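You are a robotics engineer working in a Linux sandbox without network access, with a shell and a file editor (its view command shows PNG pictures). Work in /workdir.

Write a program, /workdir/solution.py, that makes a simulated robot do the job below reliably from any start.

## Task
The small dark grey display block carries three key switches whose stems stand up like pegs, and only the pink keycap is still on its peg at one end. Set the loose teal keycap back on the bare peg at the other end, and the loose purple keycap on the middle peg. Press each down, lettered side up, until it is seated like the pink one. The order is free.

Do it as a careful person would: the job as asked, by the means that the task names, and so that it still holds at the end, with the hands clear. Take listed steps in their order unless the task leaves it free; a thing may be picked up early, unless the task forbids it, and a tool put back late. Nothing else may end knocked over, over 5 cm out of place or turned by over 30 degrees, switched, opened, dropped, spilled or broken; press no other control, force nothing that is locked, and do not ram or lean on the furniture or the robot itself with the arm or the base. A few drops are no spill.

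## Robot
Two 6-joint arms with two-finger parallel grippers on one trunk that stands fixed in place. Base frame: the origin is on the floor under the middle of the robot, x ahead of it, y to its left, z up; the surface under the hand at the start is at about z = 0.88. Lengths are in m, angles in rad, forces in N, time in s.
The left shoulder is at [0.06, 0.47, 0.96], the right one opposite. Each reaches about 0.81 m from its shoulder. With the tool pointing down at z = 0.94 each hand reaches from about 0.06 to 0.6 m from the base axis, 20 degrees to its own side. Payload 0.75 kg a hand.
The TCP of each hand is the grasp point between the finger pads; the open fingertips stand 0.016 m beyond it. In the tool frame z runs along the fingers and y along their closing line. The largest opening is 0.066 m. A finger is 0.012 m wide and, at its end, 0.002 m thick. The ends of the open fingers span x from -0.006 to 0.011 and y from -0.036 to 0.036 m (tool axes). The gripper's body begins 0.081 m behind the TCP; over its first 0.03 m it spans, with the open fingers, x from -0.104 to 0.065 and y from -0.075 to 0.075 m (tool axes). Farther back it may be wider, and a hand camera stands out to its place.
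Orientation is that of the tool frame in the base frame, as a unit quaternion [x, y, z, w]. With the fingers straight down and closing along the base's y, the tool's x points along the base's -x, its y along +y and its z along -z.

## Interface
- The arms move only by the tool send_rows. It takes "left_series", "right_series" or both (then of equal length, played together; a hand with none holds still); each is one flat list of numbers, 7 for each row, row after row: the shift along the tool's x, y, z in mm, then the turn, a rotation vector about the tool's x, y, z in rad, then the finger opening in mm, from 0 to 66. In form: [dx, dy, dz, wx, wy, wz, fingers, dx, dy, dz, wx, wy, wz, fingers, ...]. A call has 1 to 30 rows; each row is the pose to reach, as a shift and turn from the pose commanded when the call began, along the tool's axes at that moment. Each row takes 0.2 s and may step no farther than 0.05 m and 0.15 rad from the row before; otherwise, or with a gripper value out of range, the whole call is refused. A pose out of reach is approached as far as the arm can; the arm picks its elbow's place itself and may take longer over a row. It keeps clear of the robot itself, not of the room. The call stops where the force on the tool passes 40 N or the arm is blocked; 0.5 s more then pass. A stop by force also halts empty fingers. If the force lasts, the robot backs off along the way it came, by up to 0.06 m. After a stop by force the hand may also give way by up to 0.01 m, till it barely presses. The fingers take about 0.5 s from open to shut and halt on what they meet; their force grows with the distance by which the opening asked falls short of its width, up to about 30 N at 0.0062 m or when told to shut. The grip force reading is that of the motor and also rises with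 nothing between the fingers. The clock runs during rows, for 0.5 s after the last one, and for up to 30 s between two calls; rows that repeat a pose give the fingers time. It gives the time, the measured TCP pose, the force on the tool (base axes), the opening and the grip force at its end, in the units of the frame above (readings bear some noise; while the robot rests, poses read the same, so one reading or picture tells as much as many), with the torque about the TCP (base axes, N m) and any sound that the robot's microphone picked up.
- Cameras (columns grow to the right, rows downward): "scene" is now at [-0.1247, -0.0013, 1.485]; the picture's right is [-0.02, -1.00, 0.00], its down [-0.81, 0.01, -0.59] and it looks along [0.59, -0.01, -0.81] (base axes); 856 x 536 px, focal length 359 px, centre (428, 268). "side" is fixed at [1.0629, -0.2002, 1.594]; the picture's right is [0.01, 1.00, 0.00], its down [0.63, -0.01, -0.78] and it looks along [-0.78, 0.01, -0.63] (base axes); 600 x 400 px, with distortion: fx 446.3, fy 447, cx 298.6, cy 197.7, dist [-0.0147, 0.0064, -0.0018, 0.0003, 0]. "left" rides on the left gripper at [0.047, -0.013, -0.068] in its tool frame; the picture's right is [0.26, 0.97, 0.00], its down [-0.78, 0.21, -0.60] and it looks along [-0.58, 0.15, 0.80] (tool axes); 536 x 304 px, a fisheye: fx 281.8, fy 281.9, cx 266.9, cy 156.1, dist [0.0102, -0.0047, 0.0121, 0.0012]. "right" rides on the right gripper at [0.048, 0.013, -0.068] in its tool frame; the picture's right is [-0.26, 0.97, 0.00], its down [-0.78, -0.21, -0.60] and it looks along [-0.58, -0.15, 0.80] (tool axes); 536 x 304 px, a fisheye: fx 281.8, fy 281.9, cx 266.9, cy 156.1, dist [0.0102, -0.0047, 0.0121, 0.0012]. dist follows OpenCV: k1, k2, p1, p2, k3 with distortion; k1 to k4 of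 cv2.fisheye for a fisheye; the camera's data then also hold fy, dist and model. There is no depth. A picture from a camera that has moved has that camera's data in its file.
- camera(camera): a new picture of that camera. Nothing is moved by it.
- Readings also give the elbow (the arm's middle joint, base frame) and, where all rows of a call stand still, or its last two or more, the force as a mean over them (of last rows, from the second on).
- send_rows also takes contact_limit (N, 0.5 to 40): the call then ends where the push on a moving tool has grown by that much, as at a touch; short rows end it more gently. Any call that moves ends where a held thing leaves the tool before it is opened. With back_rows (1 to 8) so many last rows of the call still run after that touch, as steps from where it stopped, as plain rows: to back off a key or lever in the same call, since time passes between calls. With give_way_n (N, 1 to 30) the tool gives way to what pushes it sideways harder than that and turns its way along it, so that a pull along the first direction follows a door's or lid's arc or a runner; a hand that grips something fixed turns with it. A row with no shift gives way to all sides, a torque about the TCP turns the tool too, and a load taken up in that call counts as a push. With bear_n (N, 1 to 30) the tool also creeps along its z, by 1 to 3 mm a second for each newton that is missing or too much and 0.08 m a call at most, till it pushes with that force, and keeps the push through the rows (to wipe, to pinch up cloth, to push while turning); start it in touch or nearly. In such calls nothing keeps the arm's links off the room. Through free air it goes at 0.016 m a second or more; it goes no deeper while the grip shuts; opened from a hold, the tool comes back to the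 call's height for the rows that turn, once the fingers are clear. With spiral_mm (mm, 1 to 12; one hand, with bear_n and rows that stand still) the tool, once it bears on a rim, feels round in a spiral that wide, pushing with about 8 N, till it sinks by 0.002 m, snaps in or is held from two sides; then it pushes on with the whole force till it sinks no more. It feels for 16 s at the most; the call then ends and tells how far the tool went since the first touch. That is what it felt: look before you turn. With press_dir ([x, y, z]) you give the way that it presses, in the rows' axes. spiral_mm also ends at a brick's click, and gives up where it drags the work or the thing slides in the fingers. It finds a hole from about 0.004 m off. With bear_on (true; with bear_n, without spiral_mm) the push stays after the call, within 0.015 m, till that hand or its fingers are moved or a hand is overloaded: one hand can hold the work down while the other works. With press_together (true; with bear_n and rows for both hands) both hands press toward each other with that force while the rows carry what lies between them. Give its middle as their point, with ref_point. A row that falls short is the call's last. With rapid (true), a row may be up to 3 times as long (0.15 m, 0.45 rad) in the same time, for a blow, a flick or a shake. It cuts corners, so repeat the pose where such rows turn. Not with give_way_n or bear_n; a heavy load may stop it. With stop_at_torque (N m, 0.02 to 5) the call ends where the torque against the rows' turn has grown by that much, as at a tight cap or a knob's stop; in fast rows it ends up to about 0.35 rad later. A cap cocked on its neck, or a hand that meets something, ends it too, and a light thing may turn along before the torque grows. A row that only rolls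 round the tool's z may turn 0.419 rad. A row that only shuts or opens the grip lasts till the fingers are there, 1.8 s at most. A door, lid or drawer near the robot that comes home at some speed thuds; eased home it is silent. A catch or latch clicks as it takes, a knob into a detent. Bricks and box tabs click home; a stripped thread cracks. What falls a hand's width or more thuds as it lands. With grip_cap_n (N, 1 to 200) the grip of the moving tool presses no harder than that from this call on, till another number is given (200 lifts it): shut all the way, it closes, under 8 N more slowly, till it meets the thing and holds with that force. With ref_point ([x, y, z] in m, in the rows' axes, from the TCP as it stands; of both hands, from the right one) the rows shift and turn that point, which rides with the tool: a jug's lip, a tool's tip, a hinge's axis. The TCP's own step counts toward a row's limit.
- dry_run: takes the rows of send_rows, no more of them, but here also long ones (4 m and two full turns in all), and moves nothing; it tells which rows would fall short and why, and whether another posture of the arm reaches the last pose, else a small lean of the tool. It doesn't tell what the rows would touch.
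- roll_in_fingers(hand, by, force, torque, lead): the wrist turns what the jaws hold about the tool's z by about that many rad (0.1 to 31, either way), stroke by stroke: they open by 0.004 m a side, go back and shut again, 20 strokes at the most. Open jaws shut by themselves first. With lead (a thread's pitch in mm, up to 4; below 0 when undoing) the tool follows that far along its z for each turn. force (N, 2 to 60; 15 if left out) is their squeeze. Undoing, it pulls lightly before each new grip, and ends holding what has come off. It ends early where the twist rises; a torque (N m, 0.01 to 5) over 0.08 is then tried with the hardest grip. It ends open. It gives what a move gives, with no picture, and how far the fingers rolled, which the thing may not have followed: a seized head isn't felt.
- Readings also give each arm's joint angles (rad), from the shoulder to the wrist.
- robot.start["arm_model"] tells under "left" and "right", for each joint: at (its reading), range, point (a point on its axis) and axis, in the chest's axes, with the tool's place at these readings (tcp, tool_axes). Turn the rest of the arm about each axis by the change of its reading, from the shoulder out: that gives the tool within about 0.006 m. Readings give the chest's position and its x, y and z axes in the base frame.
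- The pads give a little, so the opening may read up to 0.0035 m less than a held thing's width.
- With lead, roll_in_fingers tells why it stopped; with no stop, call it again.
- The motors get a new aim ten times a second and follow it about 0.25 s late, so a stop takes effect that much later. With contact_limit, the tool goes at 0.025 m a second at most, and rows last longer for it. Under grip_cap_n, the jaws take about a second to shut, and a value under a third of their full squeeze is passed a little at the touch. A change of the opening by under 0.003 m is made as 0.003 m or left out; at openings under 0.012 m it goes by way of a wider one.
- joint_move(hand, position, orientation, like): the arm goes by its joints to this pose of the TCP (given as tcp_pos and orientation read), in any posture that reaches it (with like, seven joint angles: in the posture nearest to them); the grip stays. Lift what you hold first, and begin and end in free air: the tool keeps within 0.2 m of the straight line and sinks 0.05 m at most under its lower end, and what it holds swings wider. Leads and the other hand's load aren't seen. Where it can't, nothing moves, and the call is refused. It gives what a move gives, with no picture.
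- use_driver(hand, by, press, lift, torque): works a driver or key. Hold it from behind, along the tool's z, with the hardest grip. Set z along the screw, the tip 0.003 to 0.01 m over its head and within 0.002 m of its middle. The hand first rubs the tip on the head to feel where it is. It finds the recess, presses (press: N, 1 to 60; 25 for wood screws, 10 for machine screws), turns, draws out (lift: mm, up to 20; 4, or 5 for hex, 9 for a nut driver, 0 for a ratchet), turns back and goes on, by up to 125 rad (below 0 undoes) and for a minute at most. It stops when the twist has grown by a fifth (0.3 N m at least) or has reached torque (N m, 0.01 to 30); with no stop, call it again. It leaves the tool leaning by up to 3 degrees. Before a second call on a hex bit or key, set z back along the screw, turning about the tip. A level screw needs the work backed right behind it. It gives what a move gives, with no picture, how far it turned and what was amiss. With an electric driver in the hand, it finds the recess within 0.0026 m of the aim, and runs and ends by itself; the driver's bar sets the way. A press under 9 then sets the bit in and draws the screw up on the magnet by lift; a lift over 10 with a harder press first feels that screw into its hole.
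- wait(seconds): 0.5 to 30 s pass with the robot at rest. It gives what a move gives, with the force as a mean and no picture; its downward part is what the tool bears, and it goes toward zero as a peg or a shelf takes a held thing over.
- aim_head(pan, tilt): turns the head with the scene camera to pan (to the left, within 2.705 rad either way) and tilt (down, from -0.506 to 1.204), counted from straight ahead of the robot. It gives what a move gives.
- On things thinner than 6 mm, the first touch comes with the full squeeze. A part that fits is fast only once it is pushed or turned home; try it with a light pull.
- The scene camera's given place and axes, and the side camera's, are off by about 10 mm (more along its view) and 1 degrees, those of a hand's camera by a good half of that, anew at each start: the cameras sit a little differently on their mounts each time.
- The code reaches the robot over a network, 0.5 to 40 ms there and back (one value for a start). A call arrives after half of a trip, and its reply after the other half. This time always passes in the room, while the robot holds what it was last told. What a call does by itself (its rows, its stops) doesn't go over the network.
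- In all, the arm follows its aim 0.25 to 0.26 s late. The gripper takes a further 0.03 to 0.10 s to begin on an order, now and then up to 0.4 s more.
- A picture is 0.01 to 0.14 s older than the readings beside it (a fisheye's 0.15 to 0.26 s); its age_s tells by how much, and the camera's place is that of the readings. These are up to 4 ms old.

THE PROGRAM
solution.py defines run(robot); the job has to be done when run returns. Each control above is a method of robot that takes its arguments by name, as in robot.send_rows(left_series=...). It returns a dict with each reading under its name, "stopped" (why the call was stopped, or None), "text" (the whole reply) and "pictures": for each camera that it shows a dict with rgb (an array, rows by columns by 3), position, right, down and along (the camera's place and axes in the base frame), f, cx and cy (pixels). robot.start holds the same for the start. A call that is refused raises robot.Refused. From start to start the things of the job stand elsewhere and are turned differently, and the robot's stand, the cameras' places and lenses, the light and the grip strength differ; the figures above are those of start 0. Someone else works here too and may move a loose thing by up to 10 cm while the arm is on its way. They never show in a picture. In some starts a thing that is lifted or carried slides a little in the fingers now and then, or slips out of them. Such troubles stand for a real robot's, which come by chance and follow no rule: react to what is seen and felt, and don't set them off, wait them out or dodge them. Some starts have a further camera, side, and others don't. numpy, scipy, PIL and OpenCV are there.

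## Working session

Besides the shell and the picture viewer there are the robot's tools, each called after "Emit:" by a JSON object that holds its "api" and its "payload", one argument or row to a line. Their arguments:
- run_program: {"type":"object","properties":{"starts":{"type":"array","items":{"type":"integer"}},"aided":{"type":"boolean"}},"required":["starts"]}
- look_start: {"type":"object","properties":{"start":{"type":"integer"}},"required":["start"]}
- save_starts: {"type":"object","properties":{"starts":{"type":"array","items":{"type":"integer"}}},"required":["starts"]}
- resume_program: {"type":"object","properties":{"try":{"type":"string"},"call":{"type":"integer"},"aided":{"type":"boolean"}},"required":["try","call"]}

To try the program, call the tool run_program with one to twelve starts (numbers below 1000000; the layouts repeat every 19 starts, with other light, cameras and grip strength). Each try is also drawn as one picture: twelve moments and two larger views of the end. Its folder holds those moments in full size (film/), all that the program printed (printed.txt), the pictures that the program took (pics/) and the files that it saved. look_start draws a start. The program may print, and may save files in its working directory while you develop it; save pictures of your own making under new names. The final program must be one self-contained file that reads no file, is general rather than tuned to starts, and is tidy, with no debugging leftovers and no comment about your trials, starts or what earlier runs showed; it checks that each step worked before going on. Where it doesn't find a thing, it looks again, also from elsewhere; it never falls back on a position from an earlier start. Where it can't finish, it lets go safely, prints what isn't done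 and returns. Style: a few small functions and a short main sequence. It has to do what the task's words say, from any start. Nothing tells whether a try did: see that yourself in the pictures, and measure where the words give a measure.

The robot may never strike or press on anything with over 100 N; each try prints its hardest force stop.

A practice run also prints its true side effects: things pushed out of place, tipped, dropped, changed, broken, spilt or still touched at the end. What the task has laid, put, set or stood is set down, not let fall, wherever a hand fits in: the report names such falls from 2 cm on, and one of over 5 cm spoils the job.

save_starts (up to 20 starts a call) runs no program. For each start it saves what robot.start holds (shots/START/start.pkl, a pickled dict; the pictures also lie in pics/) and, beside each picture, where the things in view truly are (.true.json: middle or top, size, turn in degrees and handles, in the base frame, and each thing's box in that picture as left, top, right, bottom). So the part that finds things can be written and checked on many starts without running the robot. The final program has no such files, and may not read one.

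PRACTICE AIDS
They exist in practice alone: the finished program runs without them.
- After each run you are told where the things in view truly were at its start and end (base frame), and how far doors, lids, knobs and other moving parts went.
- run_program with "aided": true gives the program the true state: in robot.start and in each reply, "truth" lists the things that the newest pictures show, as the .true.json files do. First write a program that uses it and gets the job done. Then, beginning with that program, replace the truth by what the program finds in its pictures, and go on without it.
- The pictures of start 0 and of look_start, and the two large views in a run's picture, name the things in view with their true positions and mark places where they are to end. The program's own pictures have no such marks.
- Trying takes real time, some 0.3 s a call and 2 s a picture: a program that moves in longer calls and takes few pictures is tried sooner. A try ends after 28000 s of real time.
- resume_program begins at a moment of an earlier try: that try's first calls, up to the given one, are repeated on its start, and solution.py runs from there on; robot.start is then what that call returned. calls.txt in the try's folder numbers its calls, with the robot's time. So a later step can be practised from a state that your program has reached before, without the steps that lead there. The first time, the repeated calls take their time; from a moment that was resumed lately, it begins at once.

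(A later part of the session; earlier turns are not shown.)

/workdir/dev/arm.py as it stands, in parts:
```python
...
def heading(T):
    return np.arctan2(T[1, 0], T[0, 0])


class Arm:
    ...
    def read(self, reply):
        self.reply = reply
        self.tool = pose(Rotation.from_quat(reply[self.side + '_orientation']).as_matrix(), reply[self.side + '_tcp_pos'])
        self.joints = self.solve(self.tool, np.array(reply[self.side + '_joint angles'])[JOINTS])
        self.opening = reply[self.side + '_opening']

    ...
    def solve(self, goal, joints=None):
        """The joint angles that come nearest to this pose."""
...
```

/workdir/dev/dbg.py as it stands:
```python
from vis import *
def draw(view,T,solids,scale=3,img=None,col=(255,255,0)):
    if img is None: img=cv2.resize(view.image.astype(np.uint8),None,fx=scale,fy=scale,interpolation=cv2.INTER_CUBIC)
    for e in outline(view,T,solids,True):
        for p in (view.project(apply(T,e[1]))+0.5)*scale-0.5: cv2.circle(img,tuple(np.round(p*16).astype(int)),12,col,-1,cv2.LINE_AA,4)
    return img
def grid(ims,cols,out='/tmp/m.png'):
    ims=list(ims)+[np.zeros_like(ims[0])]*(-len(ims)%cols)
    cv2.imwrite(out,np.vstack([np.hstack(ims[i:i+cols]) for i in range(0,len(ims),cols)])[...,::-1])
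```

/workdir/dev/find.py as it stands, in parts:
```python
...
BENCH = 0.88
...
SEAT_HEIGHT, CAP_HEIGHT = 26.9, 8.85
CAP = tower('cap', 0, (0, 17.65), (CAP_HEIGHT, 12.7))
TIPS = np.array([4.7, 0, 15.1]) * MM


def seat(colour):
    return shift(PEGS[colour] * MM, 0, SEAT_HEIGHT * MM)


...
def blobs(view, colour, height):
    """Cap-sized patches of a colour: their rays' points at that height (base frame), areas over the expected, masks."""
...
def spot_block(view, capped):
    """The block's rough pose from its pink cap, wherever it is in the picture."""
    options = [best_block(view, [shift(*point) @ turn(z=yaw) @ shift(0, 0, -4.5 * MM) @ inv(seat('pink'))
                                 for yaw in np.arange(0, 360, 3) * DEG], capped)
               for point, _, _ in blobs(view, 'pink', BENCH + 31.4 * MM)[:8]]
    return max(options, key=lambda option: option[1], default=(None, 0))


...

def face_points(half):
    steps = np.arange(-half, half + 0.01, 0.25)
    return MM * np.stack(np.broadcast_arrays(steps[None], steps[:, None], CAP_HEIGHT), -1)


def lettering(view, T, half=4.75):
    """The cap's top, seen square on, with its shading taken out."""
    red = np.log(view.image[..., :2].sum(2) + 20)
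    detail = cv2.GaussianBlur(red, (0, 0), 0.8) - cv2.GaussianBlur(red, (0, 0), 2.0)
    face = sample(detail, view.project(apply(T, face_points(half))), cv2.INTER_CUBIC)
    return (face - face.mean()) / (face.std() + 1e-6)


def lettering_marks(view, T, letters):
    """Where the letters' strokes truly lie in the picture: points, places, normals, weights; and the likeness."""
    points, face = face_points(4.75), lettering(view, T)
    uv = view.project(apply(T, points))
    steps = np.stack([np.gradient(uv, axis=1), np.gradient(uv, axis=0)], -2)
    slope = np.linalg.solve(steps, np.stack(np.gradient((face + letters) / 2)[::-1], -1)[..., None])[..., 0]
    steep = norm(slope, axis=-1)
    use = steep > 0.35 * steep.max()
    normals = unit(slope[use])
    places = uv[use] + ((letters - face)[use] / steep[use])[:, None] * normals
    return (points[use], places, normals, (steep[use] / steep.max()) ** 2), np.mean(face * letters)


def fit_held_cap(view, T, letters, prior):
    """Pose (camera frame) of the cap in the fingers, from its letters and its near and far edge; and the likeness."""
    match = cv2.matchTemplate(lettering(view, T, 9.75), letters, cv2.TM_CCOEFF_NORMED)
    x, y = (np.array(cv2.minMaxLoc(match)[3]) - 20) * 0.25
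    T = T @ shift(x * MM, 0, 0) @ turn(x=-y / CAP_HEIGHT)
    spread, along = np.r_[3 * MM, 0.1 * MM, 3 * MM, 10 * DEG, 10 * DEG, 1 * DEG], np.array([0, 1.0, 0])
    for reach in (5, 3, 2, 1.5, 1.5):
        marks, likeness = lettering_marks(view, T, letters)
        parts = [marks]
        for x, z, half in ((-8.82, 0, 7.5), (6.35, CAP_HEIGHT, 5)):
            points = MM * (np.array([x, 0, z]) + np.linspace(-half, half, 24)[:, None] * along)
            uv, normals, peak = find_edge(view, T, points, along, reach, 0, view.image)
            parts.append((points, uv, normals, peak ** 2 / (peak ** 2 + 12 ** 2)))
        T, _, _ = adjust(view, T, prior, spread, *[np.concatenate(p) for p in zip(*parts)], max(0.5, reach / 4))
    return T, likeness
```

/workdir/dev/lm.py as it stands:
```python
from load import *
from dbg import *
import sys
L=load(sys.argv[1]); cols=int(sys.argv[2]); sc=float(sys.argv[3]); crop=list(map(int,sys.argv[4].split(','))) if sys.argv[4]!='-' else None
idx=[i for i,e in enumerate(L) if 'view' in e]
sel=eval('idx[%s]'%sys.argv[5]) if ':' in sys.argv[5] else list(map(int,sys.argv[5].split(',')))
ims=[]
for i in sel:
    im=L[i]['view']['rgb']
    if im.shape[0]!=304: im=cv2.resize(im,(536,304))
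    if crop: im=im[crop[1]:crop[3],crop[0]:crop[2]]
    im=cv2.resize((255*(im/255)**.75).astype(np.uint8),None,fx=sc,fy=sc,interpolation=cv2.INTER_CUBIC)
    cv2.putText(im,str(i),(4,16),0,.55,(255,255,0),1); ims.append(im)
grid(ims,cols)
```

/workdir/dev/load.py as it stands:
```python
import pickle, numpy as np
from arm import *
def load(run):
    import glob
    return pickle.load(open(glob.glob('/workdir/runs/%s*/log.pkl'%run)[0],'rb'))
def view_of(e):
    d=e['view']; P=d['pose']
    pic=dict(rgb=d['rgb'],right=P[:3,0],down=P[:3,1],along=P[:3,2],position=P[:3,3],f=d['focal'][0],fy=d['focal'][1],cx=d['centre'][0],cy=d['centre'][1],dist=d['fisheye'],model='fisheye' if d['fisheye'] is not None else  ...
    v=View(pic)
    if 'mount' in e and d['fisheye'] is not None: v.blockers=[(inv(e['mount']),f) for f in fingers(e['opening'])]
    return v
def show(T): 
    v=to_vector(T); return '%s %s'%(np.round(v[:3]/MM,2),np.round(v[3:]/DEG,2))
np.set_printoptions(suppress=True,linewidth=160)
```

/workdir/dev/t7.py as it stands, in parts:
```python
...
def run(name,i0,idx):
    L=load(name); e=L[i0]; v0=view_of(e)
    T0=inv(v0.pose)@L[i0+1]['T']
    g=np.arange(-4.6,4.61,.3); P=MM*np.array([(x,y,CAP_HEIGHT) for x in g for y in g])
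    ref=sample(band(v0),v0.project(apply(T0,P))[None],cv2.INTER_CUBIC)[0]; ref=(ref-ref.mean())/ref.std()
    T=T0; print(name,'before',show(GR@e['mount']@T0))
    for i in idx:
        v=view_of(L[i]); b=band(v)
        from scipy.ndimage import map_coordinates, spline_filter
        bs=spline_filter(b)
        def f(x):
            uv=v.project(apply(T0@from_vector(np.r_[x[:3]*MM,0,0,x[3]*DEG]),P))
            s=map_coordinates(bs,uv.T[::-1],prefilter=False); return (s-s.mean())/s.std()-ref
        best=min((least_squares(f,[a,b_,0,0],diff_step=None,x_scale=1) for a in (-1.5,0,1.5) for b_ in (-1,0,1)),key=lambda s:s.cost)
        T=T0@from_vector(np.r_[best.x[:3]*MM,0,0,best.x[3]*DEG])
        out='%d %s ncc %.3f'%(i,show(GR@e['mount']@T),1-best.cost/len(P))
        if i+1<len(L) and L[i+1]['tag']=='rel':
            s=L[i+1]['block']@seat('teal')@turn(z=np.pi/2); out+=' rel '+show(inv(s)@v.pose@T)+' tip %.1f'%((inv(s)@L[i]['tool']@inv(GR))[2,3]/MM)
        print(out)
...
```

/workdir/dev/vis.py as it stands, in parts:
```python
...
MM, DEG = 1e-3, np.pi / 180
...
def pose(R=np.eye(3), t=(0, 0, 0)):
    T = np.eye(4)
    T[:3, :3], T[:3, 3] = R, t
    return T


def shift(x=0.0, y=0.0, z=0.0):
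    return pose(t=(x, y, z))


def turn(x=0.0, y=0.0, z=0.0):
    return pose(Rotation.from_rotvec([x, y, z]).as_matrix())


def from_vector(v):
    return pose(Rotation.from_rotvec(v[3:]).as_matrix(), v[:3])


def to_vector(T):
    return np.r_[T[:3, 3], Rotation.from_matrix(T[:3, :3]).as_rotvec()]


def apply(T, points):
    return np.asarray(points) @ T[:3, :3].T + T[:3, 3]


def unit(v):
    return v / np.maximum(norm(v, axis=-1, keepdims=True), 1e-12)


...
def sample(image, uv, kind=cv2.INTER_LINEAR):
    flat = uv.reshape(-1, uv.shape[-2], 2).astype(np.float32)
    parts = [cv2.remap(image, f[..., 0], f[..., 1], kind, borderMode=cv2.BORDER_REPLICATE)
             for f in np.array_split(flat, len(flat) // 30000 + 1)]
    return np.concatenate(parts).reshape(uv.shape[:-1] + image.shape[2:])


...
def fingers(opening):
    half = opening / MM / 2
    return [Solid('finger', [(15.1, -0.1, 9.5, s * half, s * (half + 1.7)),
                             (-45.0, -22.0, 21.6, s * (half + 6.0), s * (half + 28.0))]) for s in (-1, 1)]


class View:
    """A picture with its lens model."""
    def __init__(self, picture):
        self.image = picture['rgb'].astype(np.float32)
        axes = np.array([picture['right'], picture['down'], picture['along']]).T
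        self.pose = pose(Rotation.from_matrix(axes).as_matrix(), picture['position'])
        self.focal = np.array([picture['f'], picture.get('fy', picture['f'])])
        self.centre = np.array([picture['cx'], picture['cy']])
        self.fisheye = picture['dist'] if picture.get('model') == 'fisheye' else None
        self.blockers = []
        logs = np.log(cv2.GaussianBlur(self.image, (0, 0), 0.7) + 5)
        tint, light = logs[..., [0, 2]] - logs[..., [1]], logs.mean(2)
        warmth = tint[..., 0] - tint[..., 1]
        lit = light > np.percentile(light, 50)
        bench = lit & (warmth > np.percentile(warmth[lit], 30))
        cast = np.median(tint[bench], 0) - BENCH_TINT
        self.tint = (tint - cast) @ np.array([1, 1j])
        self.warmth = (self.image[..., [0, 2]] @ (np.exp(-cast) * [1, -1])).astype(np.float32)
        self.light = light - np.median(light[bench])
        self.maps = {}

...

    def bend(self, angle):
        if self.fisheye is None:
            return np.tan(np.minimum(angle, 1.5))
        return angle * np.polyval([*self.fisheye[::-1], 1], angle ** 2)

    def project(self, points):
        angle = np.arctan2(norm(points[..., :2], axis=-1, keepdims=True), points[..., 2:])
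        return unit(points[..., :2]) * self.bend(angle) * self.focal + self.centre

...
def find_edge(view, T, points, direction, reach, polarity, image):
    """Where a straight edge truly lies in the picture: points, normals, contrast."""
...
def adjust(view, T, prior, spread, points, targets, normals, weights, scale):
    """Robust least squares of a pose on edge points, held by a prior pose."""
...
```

Emit:
{"api": "run_program", "payload": {
  "starts": [1],
  "aided": true
}}

```text
start 1: the program ran to its end; ended at 55 s after 45 calls; force stops 1, the hardest at 40 N; side effects: none; picture: runs/011_start1/film.png
truly, at the start (base frame, m): keycap display block middle [0.319, 0.061, 0.893], turned -79.0 degrees; keycap middle [0.325, 0.03, 0.911], turned -79.0 degrees; keycap middle [0.38, -0.07, 0.884], turned -90.0 degrees; keycap middle [0.4, 0.15, 0.884], turned -90.0 degrees; divider strip middle [0.65, 0.193, 0.881], turned -91.0 degrees; red test key middle [0.55, -0.386, 0.915], slid to -0.0 (shut 0.0, open 0.004)
truly, at the end (base frame, m): keycap display block middle [0.319, 0.061, 0.893], turned -79.0 degrees; keycap middle [0.313, 0.092, 0.911], turned -79.0 degrees; keycap middle [0.325, 0.029, 0.911], turned -79.0 degrees; keycap middle [0.38, -0.07, 0.884], turned -90.0 degrees; red test key middle [0.55, -0.386, 0.915], slid to -0.0 (shut 0.0, open 0.004); yellow test key middle [0.55, -0.41, 0.915], slid to -0.0 (shut 0.0, open 0.004); green test key middle [0.55, -0.434, 0.915], slid to -0.0 (shut 0.0, open 0.004); blue test key middle [0.55, -0.458, 0.915], slid to -0.0 (shut 0.0, open 0.004); key tester middle [0.58, -0.43, 0.894], turned -90.0 degrees; key tester switch middle [0.598, -0.474, 0.908],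 turned to 9.0 degrees (shut 9.0, open -9.0); red-stem key switch middle [0.584, -0.562, 0.892], turned -91.0 degrees; number-pad switch plate middle [0.7, 0.044, 0.881], turned -89.0 degrees; divider strip middle [0.65, 0.193, 0.881], turned -91.0 degrees; switch tray middle [0.565, -0.6, 0.889], turned -88.0 degrees; blue-stem key switch middle [0.546, -0.64, 0.892], turned -71.0 degrees; keycap middle [0.667, -0.571, 0.888], turned -82.0 degrees
truly, parts that move: red test key slides from 0 (shut) to 4 (open) mm: -0 at the start, -0 to -0 on the way, -0 at the end; blue test key slides from 0 (shut) to 4 (open) mm: -0 at the start, -0 to -0 on the way, -0 at the end; yellow test key slides from 0 (shut) to 4 (open) mm: -0 at the start, -0 to -0 on the way, -0 at the end; green test key slides from 0 (shut) to 4 (open) mm: -0 at the start, -0 to -0 on the way, -0 at the end; key tester switch turns from 9 (shut) to -9 (open) degrees: 9 at the start, 9 to 9 on the way, 9 at the end
```

```bash
cd /workdir; grep -v "look\|settle" runs/011_start1/log.txt | cut -c1-220 | tail -n +4; cd dev; python3 lm.py 011 5 1.45 130,10,350,170 -15:
```

```text
4 send l t9.0 p[403.1, 151.6, 944.5] lag[-3.2, 1.2, 1.3] F[-11.8, 9.3, -0.6] op25.9 g0.1  
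6 cap {agree: 0.93, v: [402.01, 152.84, 879.6], r: [1.74, 1.0, 0.72]}
7 send l t11.4 p[406.9, 151.2, 912.1] lag[-0.7, -0.4, -2.7] F[-1.9, 2.4, -1.5] op25.9 g0.1  
9 send l t13.1 p[407.3, 152.8, 911.1] lag[-0.6, 0.6, -1.9] F[-4.9, 5.4, -2.7] op25.9 g0.1  
11 send l t14.8 p[407.2, 151.4, 909.8] lag[-0.6, -0.2, -2.2] F[-3.2, 3.2, -0.9] op25.9 g0.0  
14 cap {agree: 0.92, v: [401.37, 151.35, 879.62], r: [2.3, 1.23, 0.67]}
15 send l t17.3 p[405.9, 150.8, 898.6] lag[-1.2, 0.2, -2.2] F[-7.1, 7.2, -2.2] op25.9 g0.1  
18 cap {agree: 0.98, v: [0.27, -0.6, -3.69], r: [0.11, -0.83, 0.04]}
19 send l t19.4 p[406.7, 150.0, 898.5] lag[-0.4, -0.6, -2.3] F[6.7, -6.8, 3.3] op14.6 g31.7  
21 send l t21.0 p[406.8, 150.0, 942.9] lag[-1.2, 0.1, -16.3] F[-1.9, 0.1, -9.4] op14.6 g31.9  
22 send l t22.9 p[318.0, 93.6, 944.1] lag[1.6, 0.5, -10.8] F[11.5, -16.2, 2.0] op14.6 g31.9  
24 rel {a: [0.98, 0.83], e: [-2.41, -0.28, 22.2, -4.06, 0.44, 0.14], h: [-0.05, -0.04, -2.4, -3.23, -0.97, 0.53], b: [322.13, 62.94, 876.47]}
25 send l t25.9 p[322.5, 93.6, 931.4] lag[1.2, 0.6, -2.1] F[0.4, 2.5, -1.1] op14.6 g32.0  
27 send l t27.7 p[320.6, 93.5, 931.9] lag[0.8, 0.7, -1.6] F[-0.2, 1.6, 0.0] op14.6 g31.7  
30 rel {a: [0.98, 0.8], e: [0.56, 0.66, 9.29, -0.34, 0.37, -0.29], h: [-0.07, -0.04, -2.42, -3.18, -0.84, 0.47], b: [322.24, 62.52, 877.26]}
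31 send l t30.3 p[320.2, 92.4, 926.9] lag[0.7, 0.4, -2.2] F[-3.2, 5.1, -1.4] op14.6 g32.4  
34 rel {a: [0.98, 0.84], e: [-0.09, -0.13, 4.34, -0.01, 0.16, 0.2], h: [-0.06, -0.04, -2.46, -3.2, -0.79, 0.44], b: [322.28, 62.27, 877.24]}
35 send l t32.6 p[320.0, 92.7, 925.2] lag[0.9, 0.1, 5.3] F[-8.0, 12.6, -0.7] op14.6 g31.6  
37 rel {a: [0.9, 0.8], e: [-1.0, 0.1, 5.22, 3.04, -2.75, 0.79], h: [-0.66, -0.07, -0.24, -0.82, -3.93, 1.01], b: [322.42, 61.95, 877.2]}
38 send l t34.5 p[320.0, 92.6, 925.2] lag[1.0, -0.1, 7.3] F[-5.2, 8.2, 4.0] op14.6 g32.2  
40 rel {a: [0.9, 0.81], e: [-0.95, 0.01, 5.0, 2.79, -2.77, 0.78], h: [-0.7, -0.07, -0.16, -0.77, -3.96, 1.09], b: [322.44, 62.1, 877.23]}
41 send l t36.4 p[320.1, 92.4, 925.1] lag[1.2, -0.5, 9.2] F[-6.6, 9.0, 5.3] op14.6 g31.6  
43 rel {a: [0.9, 0.78], e: [-0.92, -0.24, 5.06, 2.82, -2.72, 0.83], h: [-0.66, -0.07, -0.24, -0.85, -3.93, 1.11], b: [322.5, 62.05, 877.16]}
44 send l t38.5 p[319.7, 92.3, 924.1] lag[1.5, -1.7, 13.0] F[-2.7, 5.2, 12.0] op14.6 g31.7  {heard: snap}
46 rel {a: [0.65, 0.79], e: [-2.03, -0.5, 7.0, 5.91, -5.06, 1.2], h: [-1.57, -0.06, 2.64, 1.93, -6.16, 1.51], b: [322.29, 62.1, 877.21]}
47 send l t40.7 p[319.8, 92.3, 924.1] lag[2.4, -2.9, 17.9] F[-5.6, 8.4, 13.5] op14.6 g31.5  
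49 rel {a: [0.65, 0.79], e: [-1.98, -0.48, 6.87, 5.84, -4.98, 1.28], h: [-1.55, -0.06, 2.6, 1.92, -6.1, 1.58], b: [322.4, 62.16, 877.32]}
50 send l t42.7 p[319.9, 92.3, 924.1] lag[3.3, -4.1, 22.7] F[-5.3, 10.0, 16.3] op14.6 g31.9  
52 rel {a: [0.68, 0.76], e: [-1.97, -0.5, 6.85, 5.92, -4.64, 1.33], h: [-1.52, -0.06, 2.46, 1.84, -5.75, 1.59], b: [322.5, 62.15, 877.27]}
53 send l t44.9 p[319.9, 92.3, 924.1] lag[4.2, -5.4, 27.5] F[-7.0, 10.8, 19.5] op14.6 g31.5  
55 rel {a: [0.67, 0.77], e: [-1.94, -0.49, 6.76, 6.06, -4.64, 1.24], h: [-1.5, -0.06, 2.44, 1.96, -5.71, 1.52], b: [322.45, 62.24, 877.15]}
56 send l t47.0 p[319.9, 92.4, 924.0] lag[5.5, -7.3, 34.6] F[1.5, -1.8, 31.2] op14.6 g32.1  
58 rel {a: [0.7, 0.76], e: [-1.91, -0.49, 6.69, 6.22, -4.64, 1.18], h: [-1.5, -0.06, 2.44, 2.16, -5.84, 1.46], b: [322.53, 62.28, 877.08]}
59 send l t48.9 p[319.7, 92.2, 924.0] lag[6.7, -9.5, 41.7] F[-1.3, 2.2, -0.3] op14.6 g32.4 stopped in row 4 (left hand): the force on the tool passed its limit at 40 N (the readings are from after the stop); the commande
61 rel {a: [0.69, 0.78], e: [-1.99, -0.53, 7.0, 6.65, -4.47, 0.75], h: [-1.63, -0.05, 2.61, 2.63, -5.83, 1.0], b: [322.25, 61.96, 876.95]}
62 send l t50.8 p[319.8, 92.2, 924.2] lag[0.6, -0.2, 2.3] F[4.6, -7.3, 6.7] op14.6 g32.2  {stops so far: 1, the hardest at 40 N}
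64 rel {a: [0.44, 0.77], e: [-4.85, -0.8, 10.71, 9.34, 2.04, 1.57], h: [-4.55, -0.05, 5.93, 5.23, 0.8, 1.57], b: [322.25, 61.97, 876.88]}
65 send l t52.7 p[320.4, 92.7, 924.2] lag[1.2, 0.3, 2.3] F[0.2, 0.3, 1.4] op26.4 g0.0  {stops so far: 1, the hardest at 40 N}
67 send l t54.4 p[320.0, 93.0, 970.3] lag[0.1, 0.7, -14.2] F[-0.8, 1.0, -8.4] op26.4 g0.0  {stops so far: 1, the hardest at 40 N}
```

View /tmp/m.png

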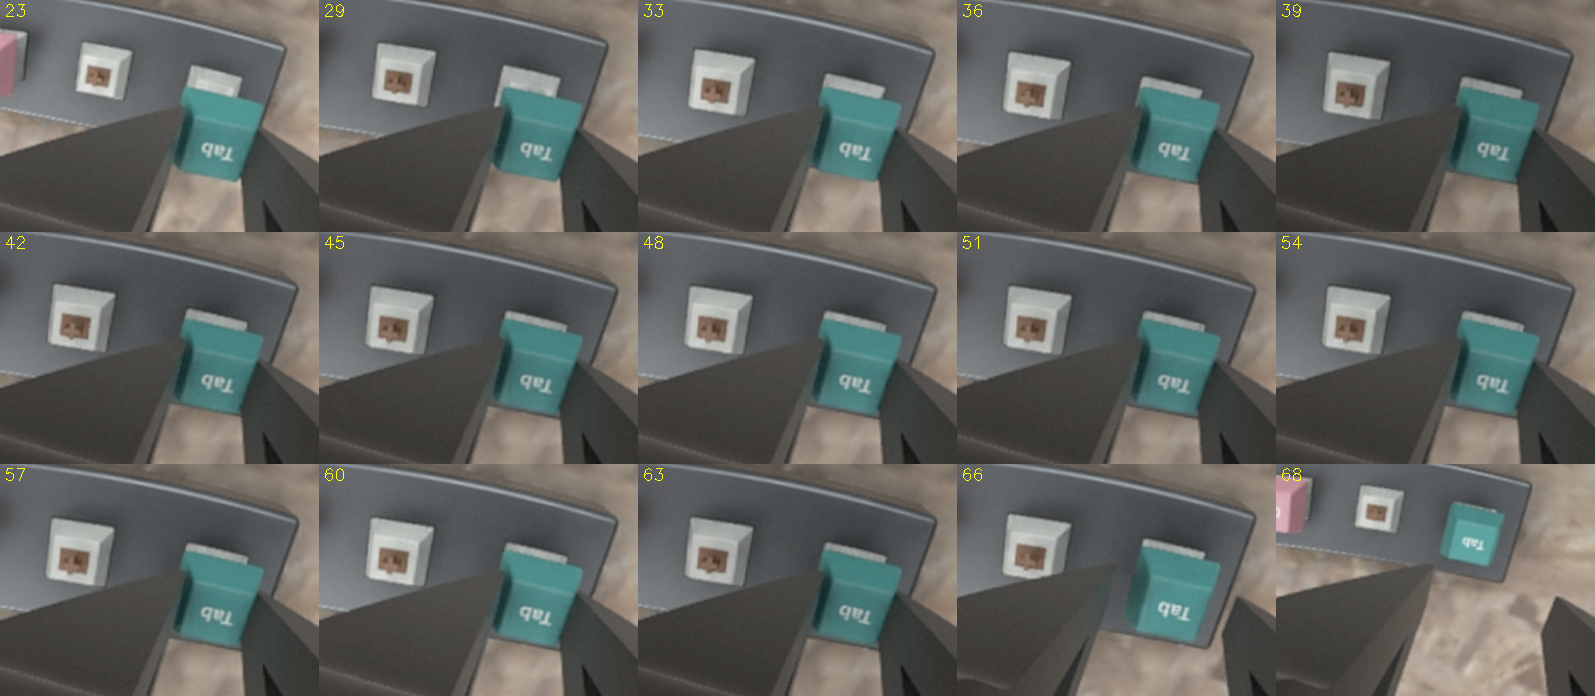

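```bash
cd /workdir/dev; python3 - <<'EOF'
s=open('find.py').read()
s=s[:s.index('def face_points')]
s+='''def face_points(half):
    steps = np.arange(-half, half + 0.01, 0.25)
    return MM * np.stack(np.broadcast_arrays(steps[None], steps[:, None], CAP_HEIGHT), -1)


def lettering(view, T, half=4.5):
    """The cap's top, seen square on, with its shading taken out."""
    light = np.log(view.image[..., :2].sum(2) + 20)
    detail = cv2.GaussianBlur(light, (0, 0), 0.8) - cv2.GaussianBlur(light, (0, 0), 1.8)
    face = sample(detail, view.project(apply(T, face_points(half))), cv2.INTER_CUBIC)
    return (face - face.mean()) / (face.std() + 1e-6)


def lettering_marks(view, T, letters):
    """Where the letters' strokes truly lie in the picture (points, places, normals, weights), and the likeness."""
    points, face = face_points(4.5), lettering(view, T)
    uv = view.project(apply(T, points))
    steps = np.stack([np.gradient(uv, axis=1), np.gradient(uv, axis=0)], -2)
    slope = np.linalg.solve(steps, np.stack(np.gradient((face + letters) / 2)[::-1], -1)[..., None])[..., 0]
    steep = norm(slope, axis=-1)
    use = steep > 0.35 * steep.max()
    normals = unit(slope[use])
    places = uv[use] + ((letters - face)[use] / steep[use])[:, None] * normals
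    return (points[use], places, normals, 0.3 * (steep[use] / steep.max()) ** 2), np.mean(face * letters)


def foot_marks(view, T, colour, reach):
    """Where the near edge of the cap's foot truly lies in the picture, going by the cap's colour alone."""
    along = np.array([0, 1.0, 0])
    points = MM * (np.array([-8.82, 0, 0]) + np.linspace(-7.5, 7.5, 24)[:, None] * along)
    uv, normals, peak = find_edge(view, T, points, along, reach, 0, view.stain(colour))
    return points, uv, normals, peak ** 2 / (peak ** 2 + 8 ** 2)


class Likeness:
    """How a cap looked just before it was gripped; finds it again in the fingers."""

    def __init__(self, view, T, colour):
        self.colour, self.letters = colour, lettering(view, T)
        points, uv, normals, _ = foot_marks(view, T, colour, 2)
        self.fringe = np.median(np.sum((uv - view.project(apply(T, points))) * normals, 1))

    def find(self, view, expected):
        """The cap's pose (camera frame) and how like itself it looks there."""
        match = cv2.matchTemplate(lettering(view, expected, 10.5), self.letters, cv2.TM_CCOEFF_NORMED)
        x, y = (np.array(cv2.minMaxLoc(match)[3]) - 24) * 0.25
        T = expected @ shift(x * MM, 0, 0) @ turn(x=-y / CAP_HEIGHT)
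        for reach in (6, 3, 2, 1.5, 1.5):
            marks, likeness = lettering_marks(view, T, self.letters)
            points, uv, normals, weights = foot_marks(view, T, self.colour, reach)
            marks = [np.concatenate(pair) for pair in zip(marks, (points, uv - self.fringe * normals, normals, weights))]
            T, _, _ = adjust(view, T, expected, HELD_SPREAD, *marks, max(0.5, reach / 4))
        return T, likeness
'''
s=s.replace("TIPS = np.array([4.7, 0, 15.1]) * MM\n","TIPS = np.array([4.7, 0, 15.1]) * MM\nHELD_SPREAD = np.r_[3 * MM, 0.15 * MM, 0.15 * MM, 8 * DEG, 10 * DEG, 1.5 * DEG]\n")
open('find.py','w').write(s)
s=open('vis.py').read()
s=s.replace("""        self.warmth = (self.image[..., [0, 2]] @ (np.exp(-cast) * [1, -1])).astype(np.float32)
""","""        self.balanced = self.image * np.exp(-np.r_[cast[0], 0, cast[1]]).astype(np.float32)
        self.warmth = self.balanced[..., 0] - self.balanced[..., 2]
""")
s=s.replace("""    def bend(self, angle):""","""    def stain(self, colour):
        \"\"\"The amount of a loose cap's colour in each pixel: none on the bench, the block or the fingers.\"\"\"
        red, green, blue = np.moveaxis(self.balanced, 2, 0)
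        return np.maximum(green - red if colour == 'teal' else blue - green, 0)

    def bend(self, angle):""")
open('vis.py','w').write(s)
EOF
cat > t9.py <<'EOF'
from load import *
from dbg import *
GR=turn(y=np.pi)@shift(*-TIPS)
def run(name,i0,idx):
    L=load(name); e=L[i0]; v0=view_of(e)
    T0=inv(v0.pose)@L[i0+1]['T']; like=Likeness(v0,T0,'teal')
    h=to_vector(GR@e['mount']@T0); h[1]=0;h[5]=0
    prior=inv(e['mount'])@inv(GR)@from_vector(h)
    print(name,'before',show(GR@e['mount']@T0),like.fringe)
    for i in idx:
        v=view_of(L[i]); T,a=like.find(v,prior)
        out='%d %s ncc %.3f'%(i,show(GR@e['mount']@T),a)
        if i+1<len(L) and L[i+1]['tag']=='rel':
            s=L[i+1]['block']@seat('teal')@turn(z=np.pi/2); out+=' rel '+show(inv(s)@v.pose@T)
        print(out)
run('011',17,(17,20,23,29,33,36,39,42,45,48,57,60,63,66))
run('007',23,(26,28,30,35,37,40,43))
EOF
python3 t9.py
```

```text
011 before [ 0.27 -0.6  -3.69] [ 0.11 -0.83  0.04] 0.20904594101011492
17 [ 0.27 -0.04 -3.7 ] [ 3.67 -0.73  1.04] ncc 0.996
20 [ 0.39  0.03 -3.67] [-4.31  0.44 -0.21] ncc 0.972
23 [ 0.28  0.03 -3.67] [-4.28  1.06  0.05] ncc 0.974 rel [-2.11 -0.24 20.92] [-5.11  2.47 -0.34]
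29 [ 0.3   0.02 -3.67] [-4.26  0.83  0.14] ncc 0.977 rel [0.91 0.78 8.04] [-1.41  2.05 -0.56]
33 [ 0.29  0.02 -3.67] [-4.23  0.85  0.06] ncc 0.979 rel [0.24 0.   3.13] [-1.04  1.82 -0.12]
36 [ 0.25  0.02 -3.67] [-4.24  1.11  0.29] ncc 0.978 rel [-0.16  0.42  1.78] [-0.39  2.32  0.27]
39 [ 0.25  0.02 -3.67] [-4.22  1.15  0.14] ncc 0.977 rel [-0.08  0.31  1.48] [-0.67  2.37  0.02]
42 [ 0.31  0.02 -3.67] [-4.21  0.74  0.01] ncc 0.978 rel [-0.02  0.07  1.62] [-0.55  1.99 -0.08]
45 [ 0.24  0.03 -3.67] [-4.01  1.46  0.03] ncc 0.977 rel [-0.34  0.02  0.67] [-0.03  2.62  0.04]
48 [ 0.23  0.03 -3.67] [-4.02  1.59  0.04] ncc 0.976 rel [-0.32  0.04  0.58] [-0.1   2.75  0.06]
57 [ 0.26  0.03 -3.67] [-3.66  1.7  -0.05] ncc 0.975 rel [-0.28  0.04  0.56] [ 0.4   2.94 -0.  ]
60 [ 0.15  0.04 -3.67] [-3.26  2.01 -0.28] ncc 0.971 rel [-0.36 -0.    0.7 ] [ 0.75  3.42 -0.18]
63 [ 0.07  0.04 -3.67] [-3.7   0.99 -0.32] ncc 0.979 rel [-0.46 -0.02  1.04] [ 0.39  2.29 -0.22]
66 [-0.7   0.01 -3.69] [-2.2   1.16  0.58] ncc 0.986
007 before [-0.54 -0.62 -0.09] [ 0.08 -0.47  0.26] 0.2488202080130561
26 [ 0.08  0.01 -0.06] [ 5.75  2.63 -0.39] ncc 0.944
28 [ 0.18  0.01 -0.06] [ 5.74  2.09 -0.52] ncc 0.946
30 [ 0.04 -0.02 -0.06] [5.69 2.58 0.65] ncc 0.935
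35 [ 0.04 -0.01 -0.06] [5.76 2.86 0.3 ] ncc 0.940
37 [ 0.25 -0.   -0.06] [5.85 1.47 0.17] ncc 0.936
40 [ 0.26  0.   -0.06] [ 5.88  1.44 -0.03] ncc 0.938
43 [ 0.21  0.01 -0.06] [ 5.93  1.8  -0.54] ncc 0.943
```

```bash
cd /workdir/dev; cat > t12.py <<'EOF'
from load import *
from dbg import *
import json,glob,time
ims=[]
for s in range(19):
    st=pickle.load(open('/workdir/shots/%d/start.pkl'%s,'rb')); v=View(st['pictures']['scene'])
    th=json.load(open(glob.glob('/workdir/shots/%d/pics/*scene*.true.json'%s)[0]))['things']
    b=[t for t in th if 'display' in t['name']]
    t=time.time(); B,sc=spot_block(v,['pink']); t=time.time()-t
    out='%2d'%s
    if B is not None and b:
        b=b[0]; out+=' blk err %s yaw %.0f sc %.2f'%(np.round((B[:2,3]-b['centre'][:2])/MM),(heading(B)/DEG-b['yaw']+180)%360-180,sc)
    else: out+=' blk %s truth %s'%(sc,bool(b))
    caps=[np.array(t['centre']) for t in th if t['name']=='keycap' and t['centre'][2]<.886 and abs(t['centre'][1])<.3]
    for c in ('teal','purple'):
        out+=' | '+c
        for p,size,_ in blobs(v,c,BENCH+4*MM):
            d=min([norm(p[:2]-k[:2]) for k in caps],default=9)
            out+=' (%.2f %.2f s%.2f d%.0f)'%(p[0],p[1],size,d/MM)
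    print(out,'%.1fs'%t)
EOF
python3 t12.py
```

```text
 0 blk err [15.  5.] yaw 2 sc 0.90 | teal (0.47 0.21 s0.55 d20) | purple (0.45 -0.01 s0.65 d17) 0.1s
 1 blk err [-12.   9.] yaw 1 sc 0.93 | teal (0.39 0.16 s0.71 d17) | purple (0.37 -0.06 s0.50 d17) 0.1s
 2 blk err [-1. -2.] yaw -1 sc 0.92 | teal (0.40 0.15 s0.72 d3) | purple (0.38 -0.07 s0.68 d2) 0.1s
 3 blk err [-1. -0.] yaw 1 sc 0.94 | teal (0.40 0.15 s0.70 d3) | purple (0.38 -0.07 s0.78 d2) 0.1s
 4 blk err [-10.   4.] yaw -1 sc 0.83 | teal (0.39 0.15 s0.58 d9) | purple (0.37 -0.06 s0.58 d12) 0.1s
 5 blk err [3. 6.] yaw -2 sc 0.92 | teal (0.41 0.11 s0.79 d9) | purple (0.38 -0.12 s0.87 d5) 0.1s
 6 blk err [1. 6.] yaw 0 sc 0.92 | teal (0.40 0.15 s0.70 d3) | purple (0.38 -0.06 s0.69 d7) 0.1s
 7 blk err [9. 3.] yaw 1 sc 0.90 | teal (0.41 0.20 s0.60 d13) | purple (0.39 -0.02 s0.57 d13) 0.1s
 8 blk err [-14.  17.] yaw 2 sc 0.85 | teal (0.38 0.17 s0.44 d25) | purple (0.37 -0.05 s0.45 d25) 0.0s
 9 blk err [-7.  2.] yaw 0 sc 0.90 | teal (0.40 0.10 s0.99 d4) | purple (0.37 -0.12 s0.83 d7) 0.1s
10 blk err [-5. 14.] yaw 1 sc 0.92 | teal (0.39 0.21 s0.57 d18) | purple (0.37 -0.00 s0.78 d19) 0.0s
11 blk err [8. 3.] yaw -0 sc 0.94 | teal (0.42 0.21 s0.75 d17) | purple (0.39 -0.02 s0.77 d11) 0.1s
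12 blk err [-9.  3.] yaw 1 sc 0.90 | teal (0.39 0.15 s0.64 d9) | purple (0.37 -0.07 s0.73 d10) 0.1s
13 blk err [-1. -7.] yaw -2 sc 0.88 | teal (0.40 0.15 s0.67 d5) | purple (0.37 -0.08 s0.71 d9) 0.1s
14 blk err [23.  2.] yaw -1 sc 0.94 | teal (0.43 0.10 s0.75 d27) | purple (0.40 -0.12 s0.88 d22) 0.1s
15 blk err [-100. -157.] yaw -161 sc 0.33 | teal (0.41 0.11 s0.74 d10) | purple 0.1s
16 blk err [ 6. -6.] yaw -1 sc 0.96 | teal (0.41 0.14 s0.65 d9) | purple (0.39 -0.07 s0.62 d8) 0.1s
17 blk err [-2.  5.] yaw -2 sc 0.91 | teal (0.40 0.20 s0.60 d4) | purple (0.38 -0.01 s0.58 d6) 0.1s
18 blk err [-7. -4.] yaw 0 sc 0.59 | teal (0.39 0.20 s0.53 d7) | purple (0.37 -0.03 s0.30 d8) 0.1s
```

```bash
cd /workdir; grep "stopped in" runs/011_start1/log.txt | cut -c90-; cd dev; cat > t13.py <<'EOF'
from load import *
from dbg import *
import glob,json
from PIL import Image
ims=[]
for d in sorted(glob.glob('/workdir/runs/004*')):
    best={}
    for f in sorted(glob.glob(d+'/pics/*left.png')+glob.glob(d+'/pics/*right.png')):
        j=json.load(open(f[:-3]+'json')); j['rgb']=np.array(Image.open(f).convert('RGB')); v=View(j)
        for c in ('teal','purple','pink'):
            for p,s,m in blobs(v,c,BENCH+(4 if c!='pink' else 31)*MM)[:1]:
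                if m.sum()>best.get(c,(0,))[0]:
                    y,x=np.argwhere(m).mean(0).astype(int); best[c]=(m.sum(),cv2.getRectSubPix(j['rgb'],(64,64),(int(x),int(y))))
    for c in ('teal','purple','pink'): ims.append(cv2.resize(best[c][1],None,fx=3,fy=3,interpolation=cv2.INTER_CUBIC) if c in best else np.zeros((192,192,3),np.uint8))
grid(ims,6)
EOF
python3 t13.py
```

```text
4 stopped in row 4 (left hand): the force on the tool passed its limit at 40 N (the readings are from after the stop); the commanded pose is now the measured one {stops so far: 1, the hardest at 40 N, stopped in row 4 (left hand): the force on the tool passed its limit at 40 N (the readings are from after the stop); the commanded pose is now the measured one}
```

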